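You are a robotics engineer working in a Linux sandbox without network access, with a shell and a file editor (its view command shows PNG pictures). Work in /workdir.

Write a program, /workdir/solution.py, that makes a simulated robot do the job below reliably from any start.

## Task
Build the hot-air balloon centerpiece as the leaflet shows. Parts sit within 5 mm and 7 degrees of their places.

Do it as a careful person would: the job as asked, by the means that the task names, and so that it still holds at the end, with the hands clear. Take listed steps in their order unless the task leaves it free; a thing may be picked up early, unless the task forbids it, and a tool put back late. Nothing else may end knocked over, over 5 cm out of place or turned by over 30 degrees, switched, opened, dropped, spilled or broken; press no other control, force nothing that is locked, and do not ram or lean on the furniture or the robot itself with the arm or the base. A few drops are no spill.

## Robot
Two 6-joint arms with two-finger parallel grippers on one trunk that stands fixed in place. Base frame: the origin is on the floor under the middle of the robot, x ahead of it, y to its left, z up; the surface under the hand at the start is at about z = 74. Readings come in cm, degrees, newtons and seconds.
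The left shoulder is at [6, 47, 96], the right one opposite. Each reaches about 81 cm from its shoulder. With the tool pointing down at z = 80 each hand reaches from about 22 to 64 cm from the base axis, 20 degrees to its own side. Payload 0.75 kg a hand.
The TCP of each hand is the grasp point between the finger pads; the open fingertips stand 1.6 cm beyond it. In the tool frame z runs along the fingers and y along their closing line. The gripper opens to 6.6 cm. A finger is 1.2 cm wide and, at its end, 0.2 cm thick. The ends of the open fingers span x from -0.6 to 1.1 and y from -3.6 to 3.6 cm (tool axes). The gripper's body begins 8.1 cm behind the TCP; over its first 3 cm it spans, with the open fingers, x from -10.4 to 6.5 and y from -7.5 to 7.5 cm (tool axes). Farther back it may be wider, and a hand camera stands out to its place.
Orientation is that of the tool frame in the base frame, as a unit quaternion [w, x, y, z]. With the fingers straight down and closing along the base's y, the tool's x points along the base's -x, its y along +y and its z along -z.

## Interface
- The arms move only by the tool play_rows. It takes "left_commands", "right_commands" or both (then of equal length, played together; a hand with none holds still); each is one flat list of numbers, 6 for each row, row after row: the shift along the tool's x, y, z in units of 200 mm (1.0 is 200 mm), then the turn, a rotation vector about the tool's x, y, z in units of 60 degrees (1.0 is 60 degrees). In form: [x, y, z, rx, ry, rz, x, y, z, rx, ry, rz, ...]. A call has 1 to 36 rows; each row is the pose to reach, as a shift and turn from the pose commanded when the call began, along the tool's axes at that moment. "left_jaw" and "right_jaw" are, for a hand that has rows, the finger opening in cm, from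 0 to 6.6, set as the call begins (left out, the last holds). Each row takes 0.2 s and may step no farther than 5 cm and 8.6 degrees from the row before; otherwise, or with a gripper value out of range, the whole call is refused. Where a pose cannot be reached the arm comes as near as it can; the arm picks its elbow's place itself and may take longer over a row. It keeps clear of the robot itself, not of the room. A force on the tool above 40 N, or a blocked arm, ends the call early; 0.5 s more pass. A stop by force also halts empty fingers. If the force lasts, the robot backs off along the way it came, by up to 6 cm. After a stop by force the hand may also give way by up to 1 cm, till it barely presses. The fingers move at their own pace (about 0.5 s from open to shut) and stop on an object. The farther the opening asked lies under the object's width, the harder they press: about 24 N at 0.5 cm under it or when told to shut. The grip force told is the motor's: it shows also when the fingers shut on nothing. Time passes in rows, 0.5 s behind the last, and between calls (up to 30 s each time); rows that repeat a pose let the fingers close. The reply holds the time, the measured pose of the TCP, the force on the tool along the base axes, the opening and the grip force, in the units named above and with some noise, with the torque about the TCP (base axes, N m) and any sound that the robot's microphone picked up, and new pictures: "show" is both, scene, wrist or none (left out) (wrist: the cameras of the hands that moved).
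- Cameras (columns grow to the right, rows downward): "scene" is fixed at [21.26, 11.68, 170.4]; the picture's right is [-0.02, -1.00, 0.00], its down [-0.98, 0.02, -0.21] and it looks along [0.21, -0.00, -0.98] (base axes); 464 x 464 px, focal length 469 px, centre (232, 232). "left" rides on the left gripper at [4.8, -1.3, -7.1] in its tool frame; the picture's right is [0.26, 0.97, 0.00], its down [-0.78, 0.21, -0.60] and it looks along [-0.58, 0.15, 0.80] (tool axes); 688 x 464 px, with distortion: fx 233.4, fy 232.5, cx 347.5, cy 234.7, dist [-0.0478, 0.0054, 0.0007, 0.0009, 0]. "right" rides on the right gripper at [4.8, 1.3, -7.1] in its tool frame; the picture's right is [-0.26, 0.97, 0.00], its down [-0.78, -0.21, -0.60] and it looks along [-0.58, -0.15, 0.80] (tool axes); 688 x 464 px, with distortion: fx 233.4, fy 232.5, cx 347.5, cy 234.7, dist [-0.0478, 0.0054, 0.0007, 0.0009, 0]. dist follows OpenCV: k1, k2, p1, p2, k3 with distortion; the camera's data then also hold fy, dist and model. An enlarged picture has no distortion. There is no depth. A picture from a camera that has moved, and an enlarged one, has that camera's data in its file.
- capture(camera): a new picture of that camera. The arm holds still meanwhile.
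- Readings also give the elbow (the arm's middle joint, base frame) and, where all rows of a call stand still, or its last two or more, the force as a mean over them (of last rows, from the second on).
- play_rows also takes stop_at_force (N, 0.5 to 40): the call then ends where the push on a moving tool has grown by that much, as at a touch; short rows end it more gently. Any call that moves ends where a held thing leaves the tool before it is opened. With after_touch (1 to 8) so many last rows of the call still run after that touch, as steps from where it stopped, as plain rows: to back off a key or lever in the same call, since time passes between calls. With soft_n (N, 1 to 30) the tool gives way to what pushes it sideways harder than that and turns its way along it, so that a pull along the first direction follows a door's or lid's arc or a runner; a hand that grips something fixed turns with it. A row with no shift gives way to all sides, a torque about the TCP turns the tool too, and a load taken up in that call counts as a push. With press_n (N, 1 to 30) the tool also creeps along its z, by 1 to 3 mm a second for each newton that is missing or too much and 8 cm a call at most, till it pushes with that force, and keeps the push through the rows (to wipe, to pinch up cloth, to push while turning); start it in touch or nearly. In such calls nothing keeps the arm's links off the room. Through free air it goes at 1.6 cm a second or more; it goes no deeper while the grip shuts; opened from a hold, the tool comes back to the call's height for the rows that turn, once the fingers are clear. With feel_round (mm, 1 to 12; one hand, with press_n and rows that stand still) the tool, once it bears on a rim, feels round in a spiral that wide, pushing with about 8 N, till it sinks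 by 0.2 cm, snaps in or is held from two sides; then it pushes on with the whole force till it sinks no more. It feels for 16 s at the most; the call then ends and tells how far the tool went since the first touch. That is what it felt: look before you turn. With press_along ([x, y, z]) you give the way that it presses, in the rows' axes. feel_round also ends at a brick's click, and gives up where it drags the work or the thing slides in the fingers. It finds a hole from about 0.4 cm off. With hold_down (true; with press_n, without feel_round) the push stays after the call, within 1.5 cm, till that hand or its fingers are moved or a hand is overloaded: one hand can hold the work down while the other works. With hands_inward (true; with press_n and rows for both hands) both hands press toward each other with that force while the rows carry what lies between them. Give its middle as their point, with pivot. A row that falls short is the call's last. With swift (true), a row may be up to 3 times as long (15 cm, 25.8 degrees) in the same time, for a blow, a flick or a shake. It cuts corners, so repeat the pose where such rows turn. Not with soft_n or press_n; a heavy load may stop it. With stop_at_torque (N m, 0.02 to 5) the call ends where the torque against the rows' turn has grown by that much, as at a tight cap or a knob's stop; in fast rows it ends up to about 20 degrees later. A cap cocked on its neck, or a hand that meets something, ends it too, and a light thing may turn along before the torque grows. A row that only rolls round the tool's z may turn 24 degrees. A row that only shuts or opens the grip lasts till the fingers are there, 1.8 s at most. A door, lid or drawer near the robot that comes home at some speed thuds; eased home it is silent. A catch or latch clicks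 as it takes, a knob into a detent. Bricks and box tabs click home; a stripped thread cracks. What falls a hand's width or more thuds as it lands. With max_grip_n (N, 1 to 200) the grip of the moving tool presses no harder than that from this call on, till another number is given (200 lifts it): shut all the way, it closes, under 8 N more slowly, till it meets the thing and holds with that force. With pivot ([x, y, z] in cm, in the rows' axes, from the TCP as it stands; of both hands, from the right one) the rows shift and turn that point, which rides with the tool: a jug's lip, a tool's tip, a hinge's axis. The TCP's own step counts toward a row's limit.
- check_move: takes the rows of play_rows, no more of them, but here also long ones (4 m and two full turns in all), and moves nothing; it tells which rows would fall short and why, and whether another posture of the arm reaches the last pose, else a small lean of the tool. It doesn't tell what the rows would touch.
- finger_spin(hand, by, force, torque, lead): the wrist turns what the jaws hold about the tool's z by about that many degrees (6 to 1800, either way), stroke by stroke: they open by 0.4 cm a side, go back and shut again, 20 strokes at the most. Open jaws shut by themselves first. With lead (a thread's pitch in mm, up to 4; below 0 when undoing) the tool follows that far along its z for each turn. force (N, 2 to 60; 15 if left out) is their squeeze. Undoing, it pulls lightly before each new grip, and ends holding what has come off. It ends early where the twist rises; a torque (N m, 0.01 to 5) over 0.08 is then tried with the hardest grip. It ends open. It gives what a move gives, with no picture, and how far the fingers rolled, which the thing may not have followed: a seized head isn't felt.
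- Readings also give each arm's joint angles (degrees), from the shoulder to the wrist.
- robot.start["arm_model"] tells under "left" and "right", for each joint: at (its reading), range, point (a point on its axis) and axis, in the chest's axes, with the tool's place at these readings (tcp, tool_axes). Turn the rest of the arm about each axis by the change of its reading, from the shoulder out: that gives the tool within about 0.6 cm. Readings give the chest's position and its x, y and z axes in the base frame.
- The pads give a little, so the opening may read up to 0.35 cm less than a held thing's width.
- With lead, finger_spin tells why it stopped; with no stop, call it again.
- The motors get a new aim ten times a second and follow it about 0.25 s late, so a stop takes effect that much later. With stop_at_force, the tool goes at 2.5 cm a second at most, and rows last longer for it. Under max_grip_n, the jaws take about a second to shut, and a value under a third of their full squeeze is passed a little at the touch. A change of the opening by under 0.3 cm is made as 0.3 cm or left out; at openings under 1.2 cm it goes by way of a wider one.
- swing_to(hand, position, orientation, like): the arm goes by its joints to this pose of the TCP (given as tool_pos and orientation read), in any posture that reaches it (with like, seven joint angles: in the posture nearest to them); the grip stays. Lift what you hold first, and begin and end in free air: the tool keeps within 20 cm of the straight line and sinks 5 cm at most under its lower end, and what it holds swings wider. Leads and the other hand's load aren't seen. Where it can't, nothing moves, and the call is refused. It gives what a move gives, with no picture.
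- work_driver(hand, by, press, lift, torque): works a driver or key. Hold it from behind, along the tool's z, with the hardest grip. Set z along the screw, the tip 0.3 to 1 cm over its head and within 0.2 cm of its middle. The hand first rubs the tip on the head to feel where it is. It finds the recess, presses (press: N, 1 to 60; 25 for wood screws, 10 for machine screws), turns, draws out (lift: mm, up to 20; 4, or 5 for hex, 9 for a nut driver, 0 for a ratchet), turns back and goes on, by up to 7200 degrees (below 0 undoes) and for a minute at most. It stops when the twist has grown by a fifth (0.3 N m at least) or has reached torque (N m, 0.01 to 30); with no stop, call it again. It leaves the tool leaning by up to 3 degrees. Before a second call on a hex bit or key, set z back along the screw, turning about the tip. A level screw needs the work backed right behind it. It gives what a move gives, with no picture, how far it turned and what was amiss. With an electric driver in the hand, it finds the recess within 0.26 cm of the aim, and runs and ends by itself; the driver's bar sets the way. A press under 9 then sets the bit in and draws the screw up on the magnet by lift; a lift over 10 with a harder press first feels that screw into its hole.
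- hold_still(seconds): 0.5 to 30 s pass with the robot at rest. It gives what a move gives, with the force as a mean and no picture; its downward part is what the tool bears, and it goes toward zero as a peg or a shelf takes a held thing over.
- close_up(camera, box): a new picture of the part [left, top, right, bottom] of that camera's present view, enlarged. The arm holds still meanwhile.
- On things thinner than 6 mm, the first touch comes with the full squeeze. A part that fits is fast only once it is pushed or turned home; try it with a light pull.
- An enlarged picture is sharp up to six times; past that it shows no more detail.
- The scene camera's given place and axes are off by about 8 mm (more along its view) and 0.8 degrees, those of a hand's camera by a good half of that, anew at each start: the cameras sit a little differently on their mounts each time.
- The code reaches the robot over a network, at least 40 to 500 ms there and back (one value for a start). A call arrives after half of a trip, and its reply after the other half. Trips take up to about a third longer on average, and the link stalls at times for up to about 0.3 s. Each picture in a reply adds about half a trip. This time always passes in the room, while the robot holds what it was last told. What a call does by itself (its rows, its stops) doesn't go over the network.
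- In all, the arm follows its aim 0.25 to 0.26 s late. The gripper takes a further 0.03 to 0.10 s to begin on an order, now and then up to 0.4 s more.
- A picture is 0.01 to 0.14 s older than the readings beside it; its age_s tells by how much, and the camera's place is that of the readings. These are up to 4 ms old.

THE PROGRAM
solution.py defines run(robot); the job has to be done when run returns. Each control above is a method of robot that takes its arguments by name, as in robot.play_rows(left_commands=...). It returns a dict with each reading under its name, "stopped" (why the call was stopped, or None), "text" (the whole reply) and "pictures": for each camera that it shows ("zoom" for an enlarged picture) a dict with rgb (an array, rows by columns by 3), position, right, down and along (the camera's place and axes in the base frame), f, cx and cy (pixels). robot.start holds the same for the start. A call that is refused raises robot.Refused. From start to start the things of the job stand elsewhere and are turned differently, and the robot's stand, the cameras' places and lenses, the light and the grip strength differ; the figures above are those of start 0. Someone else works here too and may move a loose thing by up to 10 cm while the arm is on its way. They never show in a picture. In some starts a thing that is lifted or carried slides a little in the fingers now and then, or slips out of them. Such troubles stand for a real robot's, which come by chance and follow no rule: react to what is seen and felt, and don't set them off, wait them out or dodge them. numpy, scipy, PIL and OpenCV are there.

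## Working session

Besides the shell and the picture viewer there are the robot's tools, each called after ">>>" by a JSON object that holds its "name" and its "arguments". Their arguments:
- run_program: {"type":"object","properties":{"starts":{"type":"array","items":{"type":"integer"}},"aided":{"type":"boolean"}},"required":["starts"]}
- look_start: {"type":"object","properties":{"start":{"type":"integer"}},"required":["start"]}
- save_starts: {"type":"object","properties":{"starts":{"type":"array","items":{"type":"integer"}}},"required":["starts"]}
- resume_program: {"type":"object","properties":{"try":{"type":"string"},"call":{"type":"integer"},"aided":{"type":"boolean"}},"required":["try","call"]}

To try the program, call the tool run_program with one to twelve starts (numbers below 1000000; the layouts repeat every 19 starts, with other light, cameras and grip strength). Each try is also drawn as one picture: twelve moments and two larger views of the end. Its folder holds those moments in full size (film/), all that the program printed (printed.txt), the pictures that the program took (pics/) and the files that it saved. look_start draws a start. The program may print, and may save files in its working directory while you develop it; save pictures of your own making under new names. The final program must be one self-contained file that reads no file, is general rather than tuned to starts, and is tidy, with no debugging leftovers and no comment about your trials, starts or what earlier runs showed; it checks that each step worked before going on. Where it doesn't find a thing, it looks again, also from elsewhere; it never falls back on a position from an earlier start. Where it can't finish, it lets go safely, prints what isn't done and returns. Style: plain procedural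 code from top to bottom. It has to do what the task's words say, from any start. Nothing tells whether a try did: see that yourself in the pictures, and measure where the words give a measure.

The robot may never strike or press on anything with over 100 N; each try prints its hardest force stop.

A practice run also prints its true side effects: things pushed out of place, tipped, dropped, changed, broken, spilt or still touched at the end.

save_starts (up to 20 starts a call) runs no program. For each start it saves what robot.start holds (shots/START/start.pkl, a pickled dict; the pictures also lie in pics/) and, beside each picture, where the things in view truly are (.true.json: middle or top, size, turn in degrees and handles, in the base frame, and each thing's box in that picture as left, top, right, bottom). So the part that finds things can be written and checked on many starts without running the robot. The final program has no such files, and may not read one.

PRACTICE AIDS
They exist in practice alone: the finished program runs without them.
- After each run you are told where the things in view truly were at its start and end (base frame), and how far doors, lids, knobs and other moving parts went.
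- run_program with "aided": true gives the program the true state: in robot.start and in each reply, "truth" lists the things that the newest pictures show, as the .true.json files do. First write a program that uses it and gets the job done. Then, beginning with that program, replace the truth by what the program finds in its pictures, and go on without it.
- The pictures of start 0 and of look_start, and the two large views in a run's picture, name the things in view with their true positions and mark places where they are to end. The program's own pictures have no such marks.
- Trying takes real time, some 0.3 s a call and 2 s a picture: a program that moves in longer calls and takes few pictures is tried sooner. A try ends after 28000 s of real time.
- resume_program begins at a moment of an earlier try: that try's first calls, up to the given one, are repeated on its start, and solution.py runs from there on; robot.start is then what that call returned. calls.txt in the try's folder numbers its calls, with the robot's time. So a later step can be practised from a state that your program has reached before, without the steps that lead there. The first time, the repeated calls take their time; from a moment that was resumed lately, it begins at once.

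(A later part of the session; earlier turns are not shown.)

```bash
cd /workdir; ls; ls runs | tail -30; python3 sm.py 033 | head -150
```

```text
__pycache__
build.sh
cal1.py
cal2.py
cal3.py
devlib.py
dv.py
ed.py
hz.py
last.sh
lg.sh
lv.sh
mont.py
pics
plot.py
runs
shots
sm.py
sol.py
solution.py
src
start0
tmp
vis0.py
030_start49
030_start52
030_start55
030_start56
030_start57
031_start100
031_start101
031_start102
031_start103
031_start104
031_start105
031_start106
031_start107
031_start108
031_start109
031_start110
031_start111
032_start106
033_start74
033_start75
033_start76
033_start77
033_start78
033_start79
033_start80
033_start81
033_start82
033_start83
033_start84
033_start85
033_start74 | prep: [PLAN board]@0 pickF@47 locate@48 down@63 locate@69 down@86 [STOPPED stopped in row 5 (left hand): the held thing left]@87 travelF@87 locate@90 huntT@98 down@113 locate@119 | board: [DROP board 0.44 <[51.92 13.49 87.31] y-73 t10>]@172 [SOUND heard: thud]@173 travelF@174 insertF@174 down@174 locate@177 slide[-0.08, -0.54, 0.05, -1.97, 2.61, -0.76]@185 huntT@185 pickF@192 locate@193 pickF@199 locate@200 pickF@206 locate@207 pickF@223 locate@223 huntF@231 FIND [board]@231 [STUCK I cannot find the board]@282 | cup: [OK cup]@318 | s1: [WEDGE straw 1 1.3]@357 [OK straw 1]@388 | s2: [OK straw 2]@427 | s3: [WEDGE straw 3 0.8]@461 [OK straw 3]@490 | s4: travelF@502 [OK straw 4]@528 | collar: [O
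033_start75 | prep: [PLAN board]@0 down@55 locate@61 | board: [DROP board 0.29 <[53.48 13.58 81.96] y-81 t7>]@112 travelF@114 insertF@114 down@114 locate@117 [SHORT left hand out of reach, approached as far as the ar]@122 travelF@123 [SHORT left hand out of reach, approached as far as the ar]@124 [REFUSED swing_to it found no way there; nothing moved]@125 travelF@125 [SHORT left hand out of reach, approached as far as the ar]@126 [REFUSED swing_to it found no way there; nothing moved]@127 travelF@127 [SHORT left hand out of reach, approached as far as the ar]@128 [REFUSED swing_to it found no way there; nothing moved]@129 travelF@129 aimF@129 slide[0.26, -0.33, 0.12, -1.44, -4.58, -11.48]@131 huntF@131 hu
033_start76 | prep: [PLAN board]@0 down@54 locate@60 | board: [DROP board 0.51 <[45.89 5.94 82.33] y-56 t7>]@112 travelF@114 insertF@114 down@114 locate@117 slide[-0.16, -0.29, 0.17, -3.63, -2.59, 6.49]@125 huntF@125 huntT@131 locate@142 huntT@154 [OK board]@191 | cup: [OK cup]@226 | s1: [WEDGE straw 1 1.1]@259 [OK straw 1]@290 | s2: travelF@301 travelF@301 travelF@301 [OK straw 2]@327 | s3: [WEDGE straw 3 1.3]@356 [OK straw 3]@384 | s4: [OK straw 4]@425 | collar: [OK collar]@465 | balloon: [OK balloon]@506 | star: [WEDGE star 1.0]@537 [OK star]@564
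033_start77 | prep: [PLAN board]@0 down@55 locate@61 down@81 locate@88 | board: [DROP board 0.83 <[34.24 -1.72 83.53] y-35 t12>]@141 travelF@143 insertF@143 down@143 locate@146 huntT@154 enterF@187 enterN@192 locate@194 insertF@198 down@198 locate@205 [OK board]@253 | cup: [OK cup]@290 | s1: [WEDGE straw 1 1.5]@328 inspectF@345 locate@345 huntF@358 huntF@365 huntF@372 FIND [straw 1]@372 [STUCK I cannot find the straw]@414
033_start78 | prep: [PLAN board]@0 pickF@50 locate@51 huntT@63 down@75 locate@82 | board: [DROP board 0.50 <[45.43 7.24 86.02] y-67 t13>]@133 [SOUND heard: thud]@134 travelF@135 insertF@135 down@135 locate@138 slide[0.56, -0.49, -0.16, 4.91, 3.53, 1.7]@146 huntF@146 huntT@152 down@165 lowerF@201 enterN@204 locate@206 insertF@211 down@211 locate@218 pickF@239 locate@239 huntT@247 down@258 enterF@300 enterN@305 locate@307 insertF@311 down@311 locate@318 down@334 [OK board]@386 | cup: [OK cup]@420 | s1: [WEDGE straw 1 1.2]@449 inspectF@464 locate@464 huntT@477 [OK straw 1]@520 | s2: [OK straw 2]@558 | s3: [WEDGE straw 3 1.3]@590 [OK straw 3]@615 | s4: [OK straw 4]@657 | collar: [OK collar]@689 | balloon: sli
033_start79 | prep: [PLAN board]@0 down@63 locate@69 | board: [DROP board 0.33 <[50.39 9.43 80.29] y-73 t10>]@121 travelF@123 insertF@123 down@123 locate@126 slide[0.24, -0.42, -0.53, -4.64, 14.06, -2.45]@134 huntT@134 locate@144 huntT@156 locate@163 huntT@175 locate@182 huntT@194 locate@203 huntT@215 locate@222 [SHORT left hand out of reach, approached as far as the ar]@231 travelF@232 [SHORT left hand out of reach, approached as far as the ar]@233 travelF@234 [SHORT left hand out of reach, approached as far as the ar]@237 travelF@238 [SHORT left hand out of reach, approached as far as the ar]@239 travelF@240 [SHORT left hand out of reach, approached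 as far as the ar]@241 travelF@242 [SHORT left hand out
033_start80 | prep: [PLAN board]@0 locate@56 down@72 locate@78 locate@84 locate@118 | board: locate@124 [DROP board 0.83 <[34.13 -1.42 83.4 ] y-37 t17>]@139 travelF@141 insertF@141 down@141 locate@144 huntT@152 locate@156 down@170 [STOPPED stopped in row 4 (left hand): the held thing left]@194 travelF@194 insertF@194 down@194 locate@197 huntT@205 locate@209 [OK board]@249 | cup: locate@252 [OK cup]@281 | s1: locate@283 [WEDGE straw 1 1.6]@320 inspectF@335 locate@335 huntF@348 huntT@355 locate@357 down@369 enterF@403 [OK straw 1]@434 | s2: locate@436 [OK straw 2]@483 | s3: locate@485 [WEDGE straw 3 1.4]@519 [OK straw 3]@550 | s4: locate@552 [OK straw 4]@595 | collar: locate@597 [OK collar]@638 | balloon: [
033_start81 | prep: [PLAN board]@0 down@57 locate@63 | board: [DROP board 0.37 <[49.67 10.27 87.83] y-80 t10>]@114 [SOUND heard: thud]@115 travelF@116 insertF@116 down@116 locate@119 slide[0.39, -0.13, -0.27, 1.12, 0.74, -8.26]@127 huntF@127 huntF@133 FIND [board]@133 [STUCK I cannot find the board]@183 | cup: [OK cup]@214 | s1: enterF@244 [WEDGE straw 1 0.8]@260 [OK straw 1]@290 | s2: [OK straw 2]@327 | s3: [WEDGE straw 3 1.4]@359 [OK straw 3]@372 | s4: [OK straw 4]@421 | collar: [OK collar]@456 | balloon: [OK balloon]@488 | star: pickF@492 locate@493 locate@497 huntF@509 FIND [sign stand]@509 [STUCK I cannot find the sign stand]@563
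033_start82 | prep: [PLAN board]@0 pickF@46 locate@47 huntT@59 down@72 locate@78 down@94 locate@100 | board: [DROP board 0.38 <[47.37 13.13 82.61] y-70 t4>]@153 travelF@155 insertF@155 down@155 locate@158 slide[0.57, -0.38, 0.05, 6.73, 4.05, 1.27]@166 huntF@166 huntT@173 locate@185 huntT@197 [STUCK no hand can take the board to its place]@199 | cup: [OK cup]@231 | s1: [WEDGE straw 1 1.5]@260 [OK straw 1]@294 | s2: [OK straw 2]@336 | s3: [WEDGE straw 3 1.6]@365 [OK straw 3]@377 | s4: [OK straw 4]@416 | collar: [OK collar]@456 | balloon: [OK balloon]@498 | star: [WEDGE star 1.4]@529 [SOUND heard: thud]@535 inspectF@546 locate@546 huntF@558 huntT@564 down@577 travelF@577 locate@584 huntT@596 [STOPPED stopped
033_start83 | prep: [PLAN board]@0 down@58 locate@65 | board: [DROP board 0.53 <[47. 10.06 84.51] y-62 t11>]@117 [SOUND heard: thud]@118 travelF@119 insertF@119 down@119 locate@122 huntT@130 down@146 [OK board]@195 | cup: [OK cup]@227 | s1: [WEDGE straw 1 1.3]@263 [OK straw 1]@290 | s2: [OK straw 2]@334 | s3: [WEDGE straw 3 1.4]@369 [OK straw 3]@382 | s4: [OK straw 4]@418 | collar: [OK collar]@460 | balloon: [OK balloon]@500 | star: [WEDGE star 1.0]@534 [OK star]@561
033_start84 | prep: [PLAN board]@0 down@55 locate@61 | board: [DROP board 0.38 <[54.8 15.07 88.44] y-81 t3>]@114 [SOUND heard: thud]@115 travelF@116 insertF@116 down@116 locate@119 huntT@127 down@144 enterF@182 [OK board]@208 | cup: [OK cup]@238 | s1: [WEDGE straw 1 1.5]@278 [OK straw 1]@305 | s2: [OK straw 2]@343 | s3: [WEDGE straw 3 1.4]@372 [OK straw 3]@402 | s4: [OK straw 4]@439 | collar: travelF@453 [OK collar]@478 | balloon: [OK balloon]@517 | star: [WEDGE star 0.9]@549 [SOUND heard: thud]@555 inspectF@566 locate@566 huntF@578 huntF@584 huntF@590 huntF@596 FIND [star]@596 [STUCK I cannot see the star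 well]@603
033_start85 | prep: [PLAN board]@0 down@56 locate@62 | board: [DROP board 0.28 <[49.36 8.06 80.2 ] y-74 t8>]@113 travelF@115 insertF@115 down@115 locate@118 huntF@126 huntT@133 locate@143 huntT@156 locate@164 huntT@176 [STUCK no hand can take the board to its place]@178 | cup: locate@180 [OK cup]@210 | s1: [WEDGE straw 1 1.2]@240 [OK straw 1]@270 | s2: [OK straw 2]@310 | s3: [WEDGE straw 3 1.0]@338 inspectF@353 locate@353 huntT@365 [OK straw 3]@406 | s4: [OK straw 4]@454 | collar: [OK collar]@496 | balloon: [OK balloon]@535 | star: [WEDGE star 1.4]@571 inspectF@588 locate@588 huntF@600 huntF@606 huntF@612 huntF@618 FIND [star]@618 [STUCK I cannot find the star]@653
```

```bash
cd /workdir; cat src/85_insert.py src/90_main.py
```

```text
# ---------------------------------------------------------------- joining the parts

def tool_for(arm, mouth, way, aside, height, lean=0.0):
    """The tool's pose when the load's lower end is aside and above an opening, and its top leans the same way."""
    return mouth @ pose(way * aside + height * UP, np.cross(UP, way) * lean) @ inv(arm["grip"])


def tip_at(arm, mouth):
    """Where the load's lower end is, in the axes of an opening."""
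    return apply(inv(mouth) @ tool(arm), arm["grip"][:3, 3])


def can_enter(job, arm, mouth, way, depth):
    """Whether the hand can follow its load into an opening, as that now lies in the fingers."""
    postures = [joints_for(arm, tool_for(arm, mouth, way, 0, *at)) for at in ((0, arm["load"]["lean"]), (-depth, 0))]
    return min(ease(arm, q) for q in postures) > -5 and room(job, arm, postures, laden=False).min() > -0.6


def lean_ways(job, arm, host, mouth, depth):
    """The ways in which the load may lean, in the axes of the opening, best first."""
    thing, rated = arm["load"], []
    for way in [about("z", np.radians(angle))[:, 0] for angle in thing["leans"]]:
        postures = [joints_for(arm, tool_for(arm, mouth, way, -0.3, height, thing["lean"])) for height in (0, 2.5)]
        clear = min(room(job, arm, postures, but=[host]).min(), room(job, arm, postures, laden=False).min(), 1.0)
        homeward = mouth[:3, :3] @ way @ unit(arm["shoulder"] - mouth[:3, 3])
        margin = min(25, *[ease(arm, q) for q in postures])
        if can_enter(job, arm, mouth, way, depth):
            rated.append((clear + 0.3 * homeward + margin / 15 - 3 * (margin < 0), way))
    rated.sort(key=lambda each: -each[0])
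    return [way for merit, way in rated[:3] if merit > rated[0][0] - 0.6]


def post_watcher(job, arm, host, mouth, way, depth):
    """Brings the other hand's camera to where it sees an opening from the side, clear of the holding hand's way."""
    thing, watcher = arm["load"], other_arm(job, arm)
    if not thing["watched"]:
        return None
    leaning, upright, seated = (tool_for(arm, mouth, way, 0, *at) for at in ((0, thing["lean"]), (2.5, 0), (-depth, 0)))
    arm["ahead"] = [joints_for(arm, T) for T in (leaning, upright, seated, drawn_back(seated)[-1])]
    corners = CORNERS * min(1.5, thing["surface"][:, 0].max() + 0.1)
    points = apply(mouth, np.vstack([corners + 0.3 * UP, corners + 2.7 * UP]))
    distance = 13 + np.ptp(outline(thing)[:, 2]) * 0.5
    posted = aim_camera(job, watcher, points, bearing(watcher, mouth[:3, 3]), 62, distance, 0, [thing, host])
    arm["ahead"] = []
    if not posted:
        park(job, watcher)
    return watcher if posted else None


def enter(job, arm, host, lip, depth, way, watcher, bias):
    """Brings the load's lower end into an opening: a leaning part dips an edge in, sweeps it against the
    far wall and straightens. Tells whether it is in, or gives None if it is no use to go on this way."""
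    lean, sweep, dip = (arm["load"][key] for key in ("lean", "sweep", "dip"))
    for _ in range(5):
        seen = holds(arm) and see_load(job, arm, host, watcher)
        if not seen or not can_enter(job, arm, host["pose"] @ lip, way, depth):
            return None
        mouth, tip = host["pose"] @ lip, arm["grip"][:3, 3]
        off = tip_at(arm, mouth) + way * sweep - (0.35 + dip) * UP
        if norm(off[:2]) < 0.35 and abs(off[2]) < 0.6:
            break
        settle(job, arm, tool_for(arm, mouth, way, -sweep, 0.6 + dip, lean), tip, 0.15, 3)
    settle(job, arm, tool_for(arm, mouth, way, -sweep, 0.3 + dip, lean), tip, 0.07, 8)
    swept = [(-0.7 * sweep, 0, lean), (0.36, -0.3, lean), (0.27, -0.45, lean / 2), (0.06, -0.85, 0)]
    path = swept if lean else [(0, -0.7)]
    if along(job, arm, [tool_for(arm, mouth @ pose(bias), way, *corner) for corner in path], False, 0.1):
        return None
    seen = holds(arm) and see_load(job, arm, host, watcher)
    x, y, z = tip_at(arm, host["pose"] @ lip)
    return bool(seen and z < -0.3 and np.hypot(x, y) < 0.4)


def lower(job, arm, host, lip, depth, watcher):
    """Lets the load down its opening in short steps, so that little strain builds up if it sticks.
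    Tells whether it got deep enough to be let go; a part that sticks there drops home once it is free."""
    for _ in range(int(depth / 0.6) + 2):
        x, y, z = tip_at(arm, host["pose"] @ lip)
        if z > 0.15 - depth:
            T = host["pose"] @ lip @ pose((x / 2, y / 2, max(z - 0.7, -depth - 0.15)))
            along(job, arm, [T @ inv(arm["grip"])], False, 0.2)
            if tip_at(arm, host["pose"] @ lip)[2] > z - 0.1:
                break
    if depth > 2 and holds(arm):
        see_load(job, arm, host, watcher)
    return bool(holds(arm) and tip_at(arm, host["pose"] @ lip)[2] < -min(0.5 * depth, 0.75))


def withdraw(job, arm, host, lip, watcher):
    """Lifts the load clear of an opening. A wedged part takes its host along; then both are set back.
    Tells whether they came apart."""
    before, stood, height = tool(arm), host["pose"], tip_at(arm, host["pose"] @ lip)[2]
    along(job, arm, [lifted(before, 2.5 - height)], False, 0.25)
    if height > -0.1 or not holds(arm):
        return True
    if see_load(job, arm, host, watcher) and norm(step_to(stood, host["pose"])[:3]) < 1:
        return True
    set_pose(job, host, stood)
    along(job, arm, [before], False, 0.25)
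    return False


def insert(job, arm, host, seat, depth):
    """Puts the held part into its host and lets go. Tells whether it got that far."""
    thing, lip = arm["load"], seat @ pose(depth * UP)
    for attempt in range(4):
        park(job, other_arm(job, arm))
        ways = lean_ways(job, arm, host, host["pose"] @ lip, depth)
        if not ways:
            return False
        way = ways[attempt % len(ways)]
        if not carry(job, arm, tool_for(arm, host["pose"] @ lip, way, 0, 2.5, thing["lean"]) @ arm["grip"]):
            return False
        watcher = post_watcher(job, arm, host, host["pose"] @ lip, way, depth)
        bias = np.zeros(3)
        for _ in range(3):
            inside = enter(job, arm, host, lip, depth, way, watcher, bias)
            deep = inside and lower(job, arm, host, lip, depth, watcher)
            miss = tip_at(arm, host["pose"] @ lip)
            if deep or holds(arm) and not withdraw(job, arm, host, lip, watcher):
                let_go(job, arm)
                return True
            if not holds(arm):
                return False
            bias = np.clip(bias - 0.5 * miss * (1, 1, 0) - 0.14 * UP * (miss @ way > -0.15), -0.3, 0.3)
            if inside is None:
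                along(job, arm, [lifted(tool(arm), 2.0)])
                locate(job, host)
                break
    return False


def inspect(job, arm, thing, host, seat):
    """Looks from the side whether a part sits on its host as it should."""
    released = thing["pose"]
    park(job, other_arm(job, arm))
    for turn, slant in ((0, 50), (45, 40), (-45, 40)):
        points = outline(thing, host["pose"] @ seat)
        distance = 14 + np.ptp(points[:, 2]) * 0.6
        if not aim_camera(job, arm, points, bearing(arm, points[0]) + turn, slant, distance, 0, [thing, host]):
            continue
        views = pictures_of(job, arm, thing, host, None)
        pairs = [[body(dict(thing, pose=T), (0.3, 0.3, 0.3, 2, 2, 3)), body(host, host["doubt"])]
                 for T in (host["pose"] @ seat, released)]
        for bodies in pairs:
            fit(job, views, bodies, 8)
        part, base = max(pairs, key=lambda bodies: bodies[0]["share"] + bodies[1]["share"])
        if base["share"] < 0.55:
            look(job, arm, host, 3.0)
        elif part["share"] > 0.55:
            set_pose(job, host, base["found"])
            set_pose(job, thing, part["found"])
            offs = [step_to(T, part["found"]) for T in twins(thing, base["found"] @ seat)]
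            off = min(offs, key=lambda step: abs(step[5]))
            square = thing["period"] <= 20 or abs(off[5]) < 5
            if square and norm(off[:2]) < 0.7 and abs(off[2]) < 0.42 and norm(off[3:5]) < 5:
                return True
    return False


def squared(job, host, seat):
    """A seat on a host, turned so that the part stands square to the basket whatever the host's turn."""
    return pose(turn=(0, 0, yaw_of(job["things"]["basket"]["pose"]) - yaw_of(host["pose"]))) @ seat


def join(job, name, host_name, seat, depth):
    """Does one step of the leaflet."""
    thing, host = job["things"][name], job["things"][host_name]
    for _ in range(5):
        review(job)
        planned = host["pose"]
        arm, goal = take(job, thing, [(0, planned @ squared(job, host, seat))])
        if insert(job, arm, host, inv(planned) @ goal, depth):
            if inspect(job, arm, thing, host, squared(job, host, seat)):
                thing["host"], thing["seat"] = host_name, inv(host["pose"]) @ thing["pose"]
                return
        else:
            set_down(job, arm)
        locate(job, thing)
    raise Stuck("the " + thing["kind"] + " does not go into its place")


# ---------------------------------------------------------------- the job

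def begin(robot):
    names = ["basket", *[step[0] for step in STEPS], "straw stand", "sign stand", "balloon stand"]
    caution = np.array([(40, 0, 0, 40, 100, 16, 0), (-20, 0, 0, 20, 70, 10, 0)])  # kept out of till all is found
    job = {"robot": robot, "arms": {side: make_arm(robot.start, side) for side in SIDES},
           "things": {name: make_thing(name) for name in names},
           "room": [{"pose": pose((20, 0, TABLE)), "blocks": caution}],
           "lenses": robot.start["pictures"], "fixes": [], "scene error": np.zeros(3)}
    for side, arm in job["arms"].items():
        take_readings(arm, robot.start)
        arm["command"] = forward(arm, arm["q"])
        arm["camera"] = inv(arm["command"]) @ camera_pose(robot.start["pictures"][side])
    return job


def prepare(job):
    survey(job)
    place_basket(job)
    for arm in job["arms"].values():
        study(job, arm, job["things"]["basket"],
              [(0, 15, 18, 0), (0, 10, 17, 80), (0, 10, 17, -80), (40, 35, 17, 0), (-40, 35, 17, 0), (0, 60, 17, 0)])
    place_basket(job)


def stand_back(job):
    """Looks at the whole piece from both sides. Gives the names of the parts that seem to be out of place."""
    things, views = [job["things"][name] for name in ["basket"] + [step[0] for step in STEPS]], []
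    points = np.vstack([outline(thing) for thing in things])[::8]
    park_both(job)
    for arm in job["arms"].values():
        if aim_camera(job, arm, points, bearing(arm, points[0]), 66, 33, 0, things):
            views.append(dict(zoom(job, arm, points), drift=np.array([0.3, 0.3, 0.3, 0.3, 0.3, 0.3])))
    bodies = [body(thing, (0.15, 0.15, 0.1, 0.5, 0.5, 1)) for thing in things]
    if not views:
        return []
    fit(job, views, bodies, 4)
    return [each["thing"]["name"] for each in bodies if each["in view"] > 0.3 and each["share"] < 0.35]


def finish(job):
    """Checks the whole piece once more. The board and the star, which nothing covers, can be put in again."""
    doubtful = stand_back(job)
    for name, host_name, seat, depth in [step for step in STEPS if step[0] in doubtful]:
        thing, host = job["things"][name], job["things"][host_name]
        if not inspect(job, nearest_arm(job, thing["pose"][:3, 3]), thing, host, squared(job, host, seat)):
            thing["host"] = None
            if name in ("board", "star"):
                locate(job, thing)
                join(job, name, host_name, seat, depth)
    if doubtful:
        park_both(job)


def run(robot):
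    job = begin(robot)
    try:
        prepare(job)
        for step in STEPS:
            join(job, *step)
        finish(job)
    except (Stuck, robot.Refused) as trouble:
        print("I have to stop:", trouble)
        for arm in job["arms"].values():
            if arm["load"]:
                set_down(job, arm)
        park_both(job)
    undone = [name for name, host, _, _ in STEPS if job["things"][name]["host"] != host]
    print("Not in place: " + ", ".join(undone) if undone else "The centerpiece is built.")
```

```bash
cd /workdir; cat lg.sh; for s in 82 84 85 77; do echo "== $s"; grep -n "WEDGE" runs/033_start$s/printed.txt; done; grep -n -A25 "WEDGE star" runs/033_start84/printed.txt | cut -c1-260
```

```text
# lg.sh run from to : compact log
d=$(ls -d /workdir/runs/$1* | head -1)
awk -v a=${2:-0} -v b=${3:-99999} '$1+0>=a && $1+0<=b' $d/log.txt | grep -v -E "= (see_load|look|aim_camera|xx).*True|see_load.*\[\]|< (pick|take|join|study)|> (take|pick)" | sed -E 's/ x \[[^]]*\]//g; s/ +/ /g; s/\[ /[/g; s/ \]/]/g; s/ vw / /g; s/ sh / /g; s/\[0.3 0\. 1\.\] [0-9. ]+-> //; s/ yaw 0.0 / /g; s/^ ?([0-9]+) [0-9.]+ /\1 /' | cut -c1-${4:-230}
== 82
== 84
== 85
== 77
```

```bash
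cd /workdir; cat tmp/drops3.py | tail -90; cat src/50_parts.py
```

```text
import sys; sys.path.insert(0,'/workdir')
from hz import *
def run(robot):
    install(); robot=W(robot)
    for n in ('withdraw','drag','carry_aside'): trace(n)
    seed=int(abs(sum(robot.start['left_tool_pos'])*1000+sum(robot.start['right_tool_pos'])*777+robot.start['pictures']['scene']['position'][0]*1e4))+SALT
    rng=np.random.default_rng(seed); st=sol.Stuck.__init__
    def init(s,*a): log('!! STUCK',*a); st(s,*a)
    sol.Stuck.__init__=init
    todo=set(PLANS[seed%len(PLANS)]); wedge=set(WEDGE); log('!! PLAN',*todo)
    armed=[0]; fo=sol.follow; ca=sol.carry
    def carry(job,arm,T):
        if arm['load']['name'] in todo: armed[0]=2
        return ca(job,arm,T)
    def follow(job,arm,path,*a,**k):
        if armed[0]!=2 or not arm['load']: return fo(job,arm,path,*a,**k)
        armed[0]=0; todo.discard(arm['load']['name']); f=rng.uniform(0.1,0.85); n=max(1,int(len(path)*f)); fo(job,arm,path[:n])
        w=np.r_[rng.normal(size=2)*5,0]; Tt=nudged(tool(arm),np.r_[0,0,0.5,w]); sol.along(job,arm,[Tt])
        log('!! DROP',arm['load']['name'],f'{f:.2f}',short(tool(arm)@arm['grip']))
        fo(job,arm,path[n:n+4] or path[-1:],**{arm['side']+'_jaw':6.6}); sol.set_jaw(job,arm,0,20)
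        return 'dropped'
    sol.carry=carry; sol.follow=follow
    lo=sol.lower
    def lower(job,arm,host,lip,depth,watcher):
        name=arm['load']['name']
        if name not in wedge: return lo(job,arm,host,lip,depth,watcher)
        wedge.discard(name); a=rng.uniform(0,6.3); M=host['pose']@lip; w=np.array([np.cos(a),np.sin(a),0])
        d=min(depth-0.2,rng.uniform(0.8,1.7))
        sol.along(job,arm,[M@pose((0,0,-d))@inv(arm['grip']),M@pose(turn=w*8)@pose((0,0,-d))@inv(arm['grip'])],False,0.2)
        sol.see_load(job,arm,host,watcher); log('!! WEDGE',name,f'{d:.1f}')
        return False
    sol.lower=lower
    j=sol.join; pr=sol.prepare; k=[0]
    def prepare(job): pr(job); save(job,'s0')
    def join(job,*a):
        try: j(job,*a); log('!! OK',a[0])
        except Stuck as e:
            print(a[0],e)
            if a[0]!='board': save(job,'stuck'); raise
            for arm in job['arms'].values():
                if arm['load']: sol.set_down(job,arm)
            if job['things']['board']['pose'] is None: job['things']['board']['pose']=pose((60,40,74))
        k[0]+=1; save(job,f's{k[0]}')
    sol.prepare=prepare; sol.join=join
    guarded(lambda: sol.run(robot))
SALT=1
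PLANS=[('board',)]
WEDGE=('straw 1','straw 3','star')

# ---------------------------------------------------------------- the parts and their stands
# Each has its origin in the middle of its lower end. The basket's porch points along its -y.

CORNERS = np.array([(1, -1, 0), (-1, -1, 0), (1, 1, 0), (-1, 1, 0)])
STRAWS = ["straw 1", "straw 2", "straw 3", "straw 4"]
STOCK = {"board": ("sign stand", pose((2.8, 0, 0.7))), "star": ("sign stand", pose((-3.8, 0, 0.6))),
         **{name: ("straw stand", pose(corner * 2.6 + 0.6 * UP)) for name, corner in zip(STRAWS, CORNERS)}}
LOOSE = ("basket", "cup", "collar")

# The leaflet's steps: the part, its host, its pose on the host, and how deep it goes in.
STEPS = [("board", "basket", pose((0, -6.5, 0.5)), 1.1), ("cup", "basket", pose((0, 0, 2.2)), 1.8),
         *[(name, "basket", pose(corner * 2.8 + UP), 3.0) for name, corner in zip(STRAWS, CORNERS)],
         ("collar", "basket", pose((0, 0, 9.7)), 0.9), ("balloon", "collar", pose((0, 0, 0.5)), 1.3),
         ("star", "balloon", pose((0, 0, 11.6)), 1.6)]

BASKET_EDGES = np.vstack(
    [rectangle((0, 0, 4), (4.1, 4.1), WOOD, (10, 10), 0.5), ring((0, 0, 4), 2.04, LIGHT, 28, -1),
     polygon([(-3, -5, 1.6), (-3, -7.8, 1.6), (3, -7.8, 1.6), (3, -5, 1.6)], WOOD, (6, 10, 6, 0)),
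     rectangle((0, -6.5, 1.6), (1.12, 0.22), LIGHT, (6, 2), 0.08, -1)]
    + [ring(corner * 2.8 + 4 * UP, 0.52, LIGHT, 12, -1) for corner in CORNERS])
BASKET_SHAPE = {"pose": np.eye(4), "blocks": np.array([(0, 0, 2, 4.1, 4.1, 2, 0.4)])}
COLLAR_TOP = np.vstack([rectangle((0, 0, 1.8), (4, 4), LIGHT, (12, 12), 0.9), ring((0, 0, 1.8), 1.94, LIGHT, 28, -1)])
COLLAR_LOW = rectangle((0, 0, 0.9), (4, 4), ANY, (8, 8), 0.9)
BALLOON_HEIGHTS = np.array([1.3, 2, 3, 4, 5, 6, 7, 8, 9, 10, 10.6, 11.2, 11.5])
BALLOON_RADII = np.array([2.2, 2.3, 2.94, 3.53, 4.17, 4.61, 4.85, 4.78, 4.52, 3.93, 3.3, 2.3, 1.3])
KNOB_SHAPE = {"pose": np.eye(4), "blocks": np.array([(0, 0, 12.3, 1.2, 1.2, 1.0, 1.2)])}


def board_edges():
    angles = np.radians([0, 3, 6, 10, 15, 20, 25, 30, 35, 40, 45, 50, 55, 60, 65, 70, 75, 80, 84, 87, 90])
    radii = np.array([2.7, 2.545, 2.445, 2.38, 2.39, 2.5, 2.68, 2.91, 3.07, 3.17, 3.18])
    quarter = np.r_[radii, radii[-2::-1]][:, None] * np.c_[np.cos(angles), 0 * angles, np.sin(angles)]
    half = np.vstack([[(0.93, 0, -3.7), (1.1, 0, -3.53), (1.1, 0, -2.7)], quarter[13:0:-1] * (1, 1, -1), quarter])
    counts = [0, 3, 0] + [1] * (len(half) - 4)
    return polygon(np.vstack([half, half[-2::-1] * (-1, 1, 1)]) + 3.7 * UP, -LIGHT, counts + counts[::-1] + [8])


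def star_edges():
    """The star's outline, and the ribs across its thickness at the tips and notches."""
    a, radii = np.radians(90 + 36 * np.arange(10)), np.tile([1.905, 0.955], 5)
    corners = np.c_[radii * np.cos(a), 0 * a, 3.69 + radii * np.sin(a)]
    ribs = [line(corner - (0, 0.3, 0), corner + (0, 0.3, 0), ANY, 3) for corner in corners]
    return polygon(corners, YELLOW, [4] * 10), np.vstack(ribs)


def in_star(points):
    x, y, z = np.moveaxis(points - 3.69 * UP, -1, 0)
    a = np.abs(wrap(np.arctan2(x, z), 0.4 * np.pi))
    return (np.abs(y) < 0.345) & (np.hypot(x, z) * (np.cos(a) + 2.017 * np.sin(a)) < 1.87)


def balloon_seams():
    """The seams between the red and white stripes, and the paper's outward direction at each point."""
    heights = np.r_[np.linspace(1.6, 10, 15), np.linspace(10.3, 11.35, 5)]
    below, above = (np.interp(heights + d, BALLOON_HEIGHTS, BALLOON_RADII) for d in (-0.1, 0.1))
    radii, flare = (below + above)[:, None] / 2, (above - below)[:, None] / 0.2
    ways = [about("z", np.radians(30 + 30 * k))[:, 0] for k in range(12)]
    seams = [edge_rows(way * radii + heights[:, None] * UP, -(-1) ** k * unit(way * flare + UP), RED)
             for k, way in enumerate(ways)]
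    return np.vstack(seams), np.vstack([unit(way - flare * UP) for way in ways])


BOARD_EDGES, (STAR_EDGES, STAR_RIBS), (SEAMS, SEAM_NORMALS) = board_edges(), star_edges(), balloon_seams()


def basket_model(eye):
    return only(BASKET_EDGES, in_sight(eye, BASKET_EDGES[:, :3], np.zeros((0, 4)), [BASKET_SHAPE]))


def cup_model(eye):
    heights, rim = np.linspace(0.3, 3.1, 8), ring((0, 0, 3.4), 2.19, YELLOW, 32)
    near = facing(eye, rim) > 0.25
    return np.vstack([only(rim, ~near), only(ring((0, 0, 3.4), 2.12, -YELLOW, 32), near),
                      only(ring((0, 0, 2.86), 2.01, -YELLOW, 32), 0.5 * ~near),
                      flanks(eye, heights, 1.7 + 0.14 * heights, YELLOW),
                      only(low_rim(eye, ring((0, 0, 0), 1.7, ANY, 30), 0.14), 0.3)])


def collar_model(eye):
    return np.vstack([top_rim(eye, COLLAR_TOP), only(low_rim(eye, COLLAR_LOW), 0.5)])


def straw_model(eye):
    return np.vstack([flanks(eye, np.linspace(0.2, 9.4, 24), 0.5, ANY), low_rim(eye, ring((0, 0, 0), 0.5, ANY, 24)),
                      only(ring((0, 0, 9.6), 0.43, ANY, 20), eye[2] > 11)])


def board_model(eye):
    return plate(eye, BOARD_EDGES, 0.2)


def star_model(eye):
    peg = np.vstack([flanks(eye, np.linspace(0.4, 2, 8), 0.3, ANY), low_rim(eye, ring((0, 0, 0.03), 0.17, ANY, 8))])
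    edges = np.vstack([plate(eye, STAR_EDGES, 0.35), only(STAR_RIBS, 0.6), only(peg, abs(unit(eye)[2]) < 0.9)])
    rays = edges[:, None, :3] + unit(eye - edges[:, None, :3]) * np.linspace(0.1, 4, 32)[:, None]
    return only(edges, ~in_star(rays).any(1))


def balloon_model(eye):
    seams = only(SEAMS, (unit(eye - SEAMS[:, :3]) * SEAM_NORMALS).sum(1) > 0.3)
    seams = only(seams, in_sight(eye, SEAMS[:, :3], np.zeros((0, 4)), [KNOB_SHAPE]))
    rim, steep = ring((0, 0, 13.15), 1.09, ANY, 28), unit(eye - 13.2 * UP)[2]
    knob = np.vstack([only(rim, facing(eye, rim) * steep < 0), flanks(eye, np.linspace(12, 12.9, 4), 1.09, ANY),
                      only(ring((0, 0, 13.14), 0.32, LIGHT, 16, -1), steep > 0.75)])
    neck = np.vstack([flanks(eye, np.linspace(0.4, 1.0, 4), 1.9, ANY), low_rim(eye, ring((0, 0, 0), 1.7, ANY, 32))])
    return np.vstack([seams, only(knob, steep > -0.3), only(neck, unit(eye)[2] < 0.55)])


def stand_model(half, height, parts):
    """The model of a stand with the parts that it holds, each a model and its pose on the stand."""
    rim = rectangle((0, 0, height), half, WOOD, [int(6 + 3 * size) for size in half], 0.4)

    def model(eye):
        edges = np.vstack([rim] + [placed(part(apply(inv(T), eye)), T) for part, T in parts])
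        return only(edges, np.where(edges[:, 2] == height, 1, 0.5 * (edges[:, 2] > height + 0.2)))
    return model


def grips(point, turns, pitches, width, opening, short=0.0):
    """Ways to grip a thing: the tool's frame, the width between the fingers, and their opening before.
    The fingertips meet at a point, or short of it, and close along the thing's y turned about its z."""
    return [(pose(turn=(0, 0, turn)) @ pose(point, (0, 180 - pitch * way, 0)) @ pose(turn=(0, 0, flip))
             @ pose((-0.3, 0, -1.55 - short)), width, opening)
            for turn in turns for pitch in pitches for way in (1, -1)[:1 + bool(pitch)] for flip in (0, 180)]


# What is known of each kind of thing:
#   model, slack        its edges, and by how many cm the thing may differ from them
#   blocks              the room that it takes
#   period, flip        the turn about its z, and any other move, after which it looks the same
#   tint, shade, spot   its red and blue against green, and whether it is lighter than the table, on a ring that
#                       has an inner radius and no longer on one that has an outer radius, both at some height
#   span                how far from such a spot its origin may be
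#   perch, rest         how high above the table it stands at the start, and how it is laid on the table
#   grips, force, soft  how it is gripped and how hard, and its own width there if it gives way
#   lean, leans         how far it leans as it enters its host, and toward which bearings it may lean
#   sweep, dip          how far aside of the opening it begins, and how far its lower edge then hangs down
#   watched             whether the other hand's camera helps to put it in
#   doubt               how far off it may be when it is the host
USUAL = dict(slack=0.0, flip=None, shade=0, span=1.2, perch=0.0, rest=np.eye(4), force=20, soft=0,
             lean=0, leans=(0,), sweep=0, dip=0, watched=True, doubt=(0.3, 0.3, 0.15, 0.4, 0.4, 1.5))
KINDS = {
    "basket": dict(
        model=basket_model, blocks=[(0, 0, 2, 4.1, 4.1, 2, 0.4), (0, -5.95, 0.8, 3, 1.85, 0.8, 0.1)], period=360,
        tint=(0.33, -0.53), spot=(3.0, 6.5, 4), force=30,
        grips=grips((0, 3.07, 2.7), (0, 90, 180, 270), (0, 12, 24), 2.05, 4.0)),
    "board": dict(
        model=board_model, blocks=[(0, 0, 3.7, 2.6, 0.2, 2.7, 0), (0, 0, 0.5, 1.1, 0.2, 0.5, 0)], period=360,
        flip=pose(turn=(0, 0, 180)), tint=(0, 0), spot=(1.9, 4.0, 0), rest=pose((0, 3.2, 0.2), (90, 0, 0)),
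        grips=grips((0, 0, 3.95), (0,), (0, 15, 30, 45, 70, 100, 130, 160), 0.3, 2.2)
        + grips((0, 0, 4.7), (90,), (50, 62), 4.9, 6.6, 0.15) + grips((0, 0, 5.1), (90,), (75, 90), 4.9, 6.6, 0.15)
        + grips((0, 0, 1.9), (90,), (70, 90), 4.9, 6.6, 0.15) + grips((0, 0, 0.45), (90,), (90,), 2.2, 3.8, 0.15)
        + grips((0, 0, 5.55), (90,), (110,), 4.9, 6.6, 0.15) + grips((0, 0, 2.3), (90,), (110,), 4.9, 6.6, 0.15),
        lean=18, leans=(50, 130, 230, 310), sweep=0.42, dip=0.24),
    "cup": dict(
        model=cup_model, slack=0.07, blocks=[(0, 0, 2.5, 2.2, 2.2, 0.9, 2.2), (0, 0, 0.8, 1.9, 1.9, 0.8, 1.9)],
        period=20, tint=(0.03, -0.07), shade=1, spot=(1.0, 3.0, 3.2), force=10, watched=False,
        grips=grips((0, 0, 2.4), (0,), (0, 15, 30, 45), 4.2, 6.6) + grips((0, 0, 2.6), (0,), (60, 90), 4.2, 6.6)
        + grips((0, 0, 1.3), (0,), (135,), 3.8, 6.6)),
    "straw": dict(
        model=straw_model, blocks=[(0, 0, 4.8, 0.5, 0.5, 4.8, 0.5)], period=20, flip=pose((0, 0, 9.6), (0, 180, 0)),
        tint=(-0.6, 0.7), spot=(0.3, 2.0, 0), rest=pose((-4.8, 0, 0.5), (0, 90, 0)),
        grips=grips((0, 0, 7.55), (0,), (0, 15, 30, 45), 0.9, 2.6) + grips((0, 0, 7.55), (0,), (60,), 0.9, 2.6, -0.1)
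        + grips((0, 0, 8.6), (0,), (75, 90, 110), 0.9, 2.4, -0.2) + grips((0, 0, 4.8), (0,), (70, 90), 0.9, 2.4, -0.2),
        lean=18, leans=range(0, 360, 30), sweep=0.3, dip=0.15),
    "collar": dict(
        model=collar_model, blocks=[(0, 0, 1.35, 4, 4, 0.45, 0.9)], period=90, tint=(0.03, -0.07), shade=1,
        spot=(3.0, 6.0, 1.8), grips=grips((0, 2.97, 0.6), (0,), (0, 15, 30, 45), 2.05, 4.0), force=25,
        doubt=(0.3, 0.3, 0.2, 1, 1, 2)),
    "balloon": dict(
        model=balloon_model, slack=0.05, period=60, tint=(1.15, -0.13), spot=(3.0, 7.0, 10), span=2.8, perch=0.7,
        blocks=[(0, 0, z, r, r, half, r) for z, r, half in [
            (0.65, 1.9, 0.65), (2.15, 2.6, 0.85), (4, 3.9, 1), (7.5, 4.9, 2.5), (10.4, 3.7, 0.4), (11.1, 2.6, 0.3),
            (12.3, 1.1, 0.9)]],
        grips=grips((0, 0, 11.85), (0, 20, 40), (0, 15, 30), 1.8, 4.2)
        + grips((0, 0, 12.3), (0, 20, 40), (50, 75, 100), 1.8, 4.2)
        + grips((0, 0, 0.9), (0, 20, 40), (120, 150), 3.5, 5.6),
        force=6, soft=2.2, lean=8, leans=range(0, 360, 30), sweep=0.3, dip=0.24, doubt=(0.3, 0.3, 0.3, 1.5, 1.5, 3)),
    "star": dict(
        model=star_model, blocks=[(0, 0, 3.9, 1.8, 0.35, 1.7, 0), (0, 0, 1.1, 0.3, 0.3, 1.1, 0.3)], period=180,
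        tint=(0.3, -1.2), spot=(0.6, 2.6, 0), rest=pose((0, 2.8, 0.35), (90, 0, 0)),
        grips=grips((0, 0, 3.35), (0,), (0, 15, 30, 45, 70, 100), 0.62, 2.4)
        + grips((0, 0, 2.7), (90,), (60, 75, 90, 110), 2.1, 4.4, 0.1)
        + grips((0, 0, 1.0), (90,), (90, 115), 0.6, 2.4, 0.1)),
    "straw stand": dict(
        model=stand_model((4.5, 4.5), 2.7, [(straw_model, STOCK[name][1]) for name in STRAWS]),
        blocks=[(0, 0, 1.35, 4.5, 4.5, 1.35, 0.3)], period=90, tint=(0.22, -0.28), spot=(3.4, 7.0, 2.7), span=2.5),
    "sign stand": dict(
        model=stand_model((6.5, 2.0), 1.7, [(board_model, STOCK["board"][1]), (star_model, STOCK["star"][1])]),
        blocks=[(0, 0, 0.85, 6.5, 2.0, 0.85, 0.3)], period=360, tint=(0.22, -0.28), spot=(1.3, 7.0, 1.7), span=4.5),
    "balloon stand": dict(blocks=[(0, 0, 0.3, 4.9, 4.9, 1, 4.9)]),
}


def make_thing(name):
    kind = "straw" if name in STRAWS else name
    host, seat = STOCK.get(name, (None, None))
    blocks = np.array(KINDS[kind]["blocks"], float)
    return {**USUAL, **KINDS[kind], "name": name, "kind": kind, "blocks": blocks, "surface": surface(blocks),
            "pose": None, "host": host, "seat": seat, "series": None, "from above": None, "dropped": False}
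```

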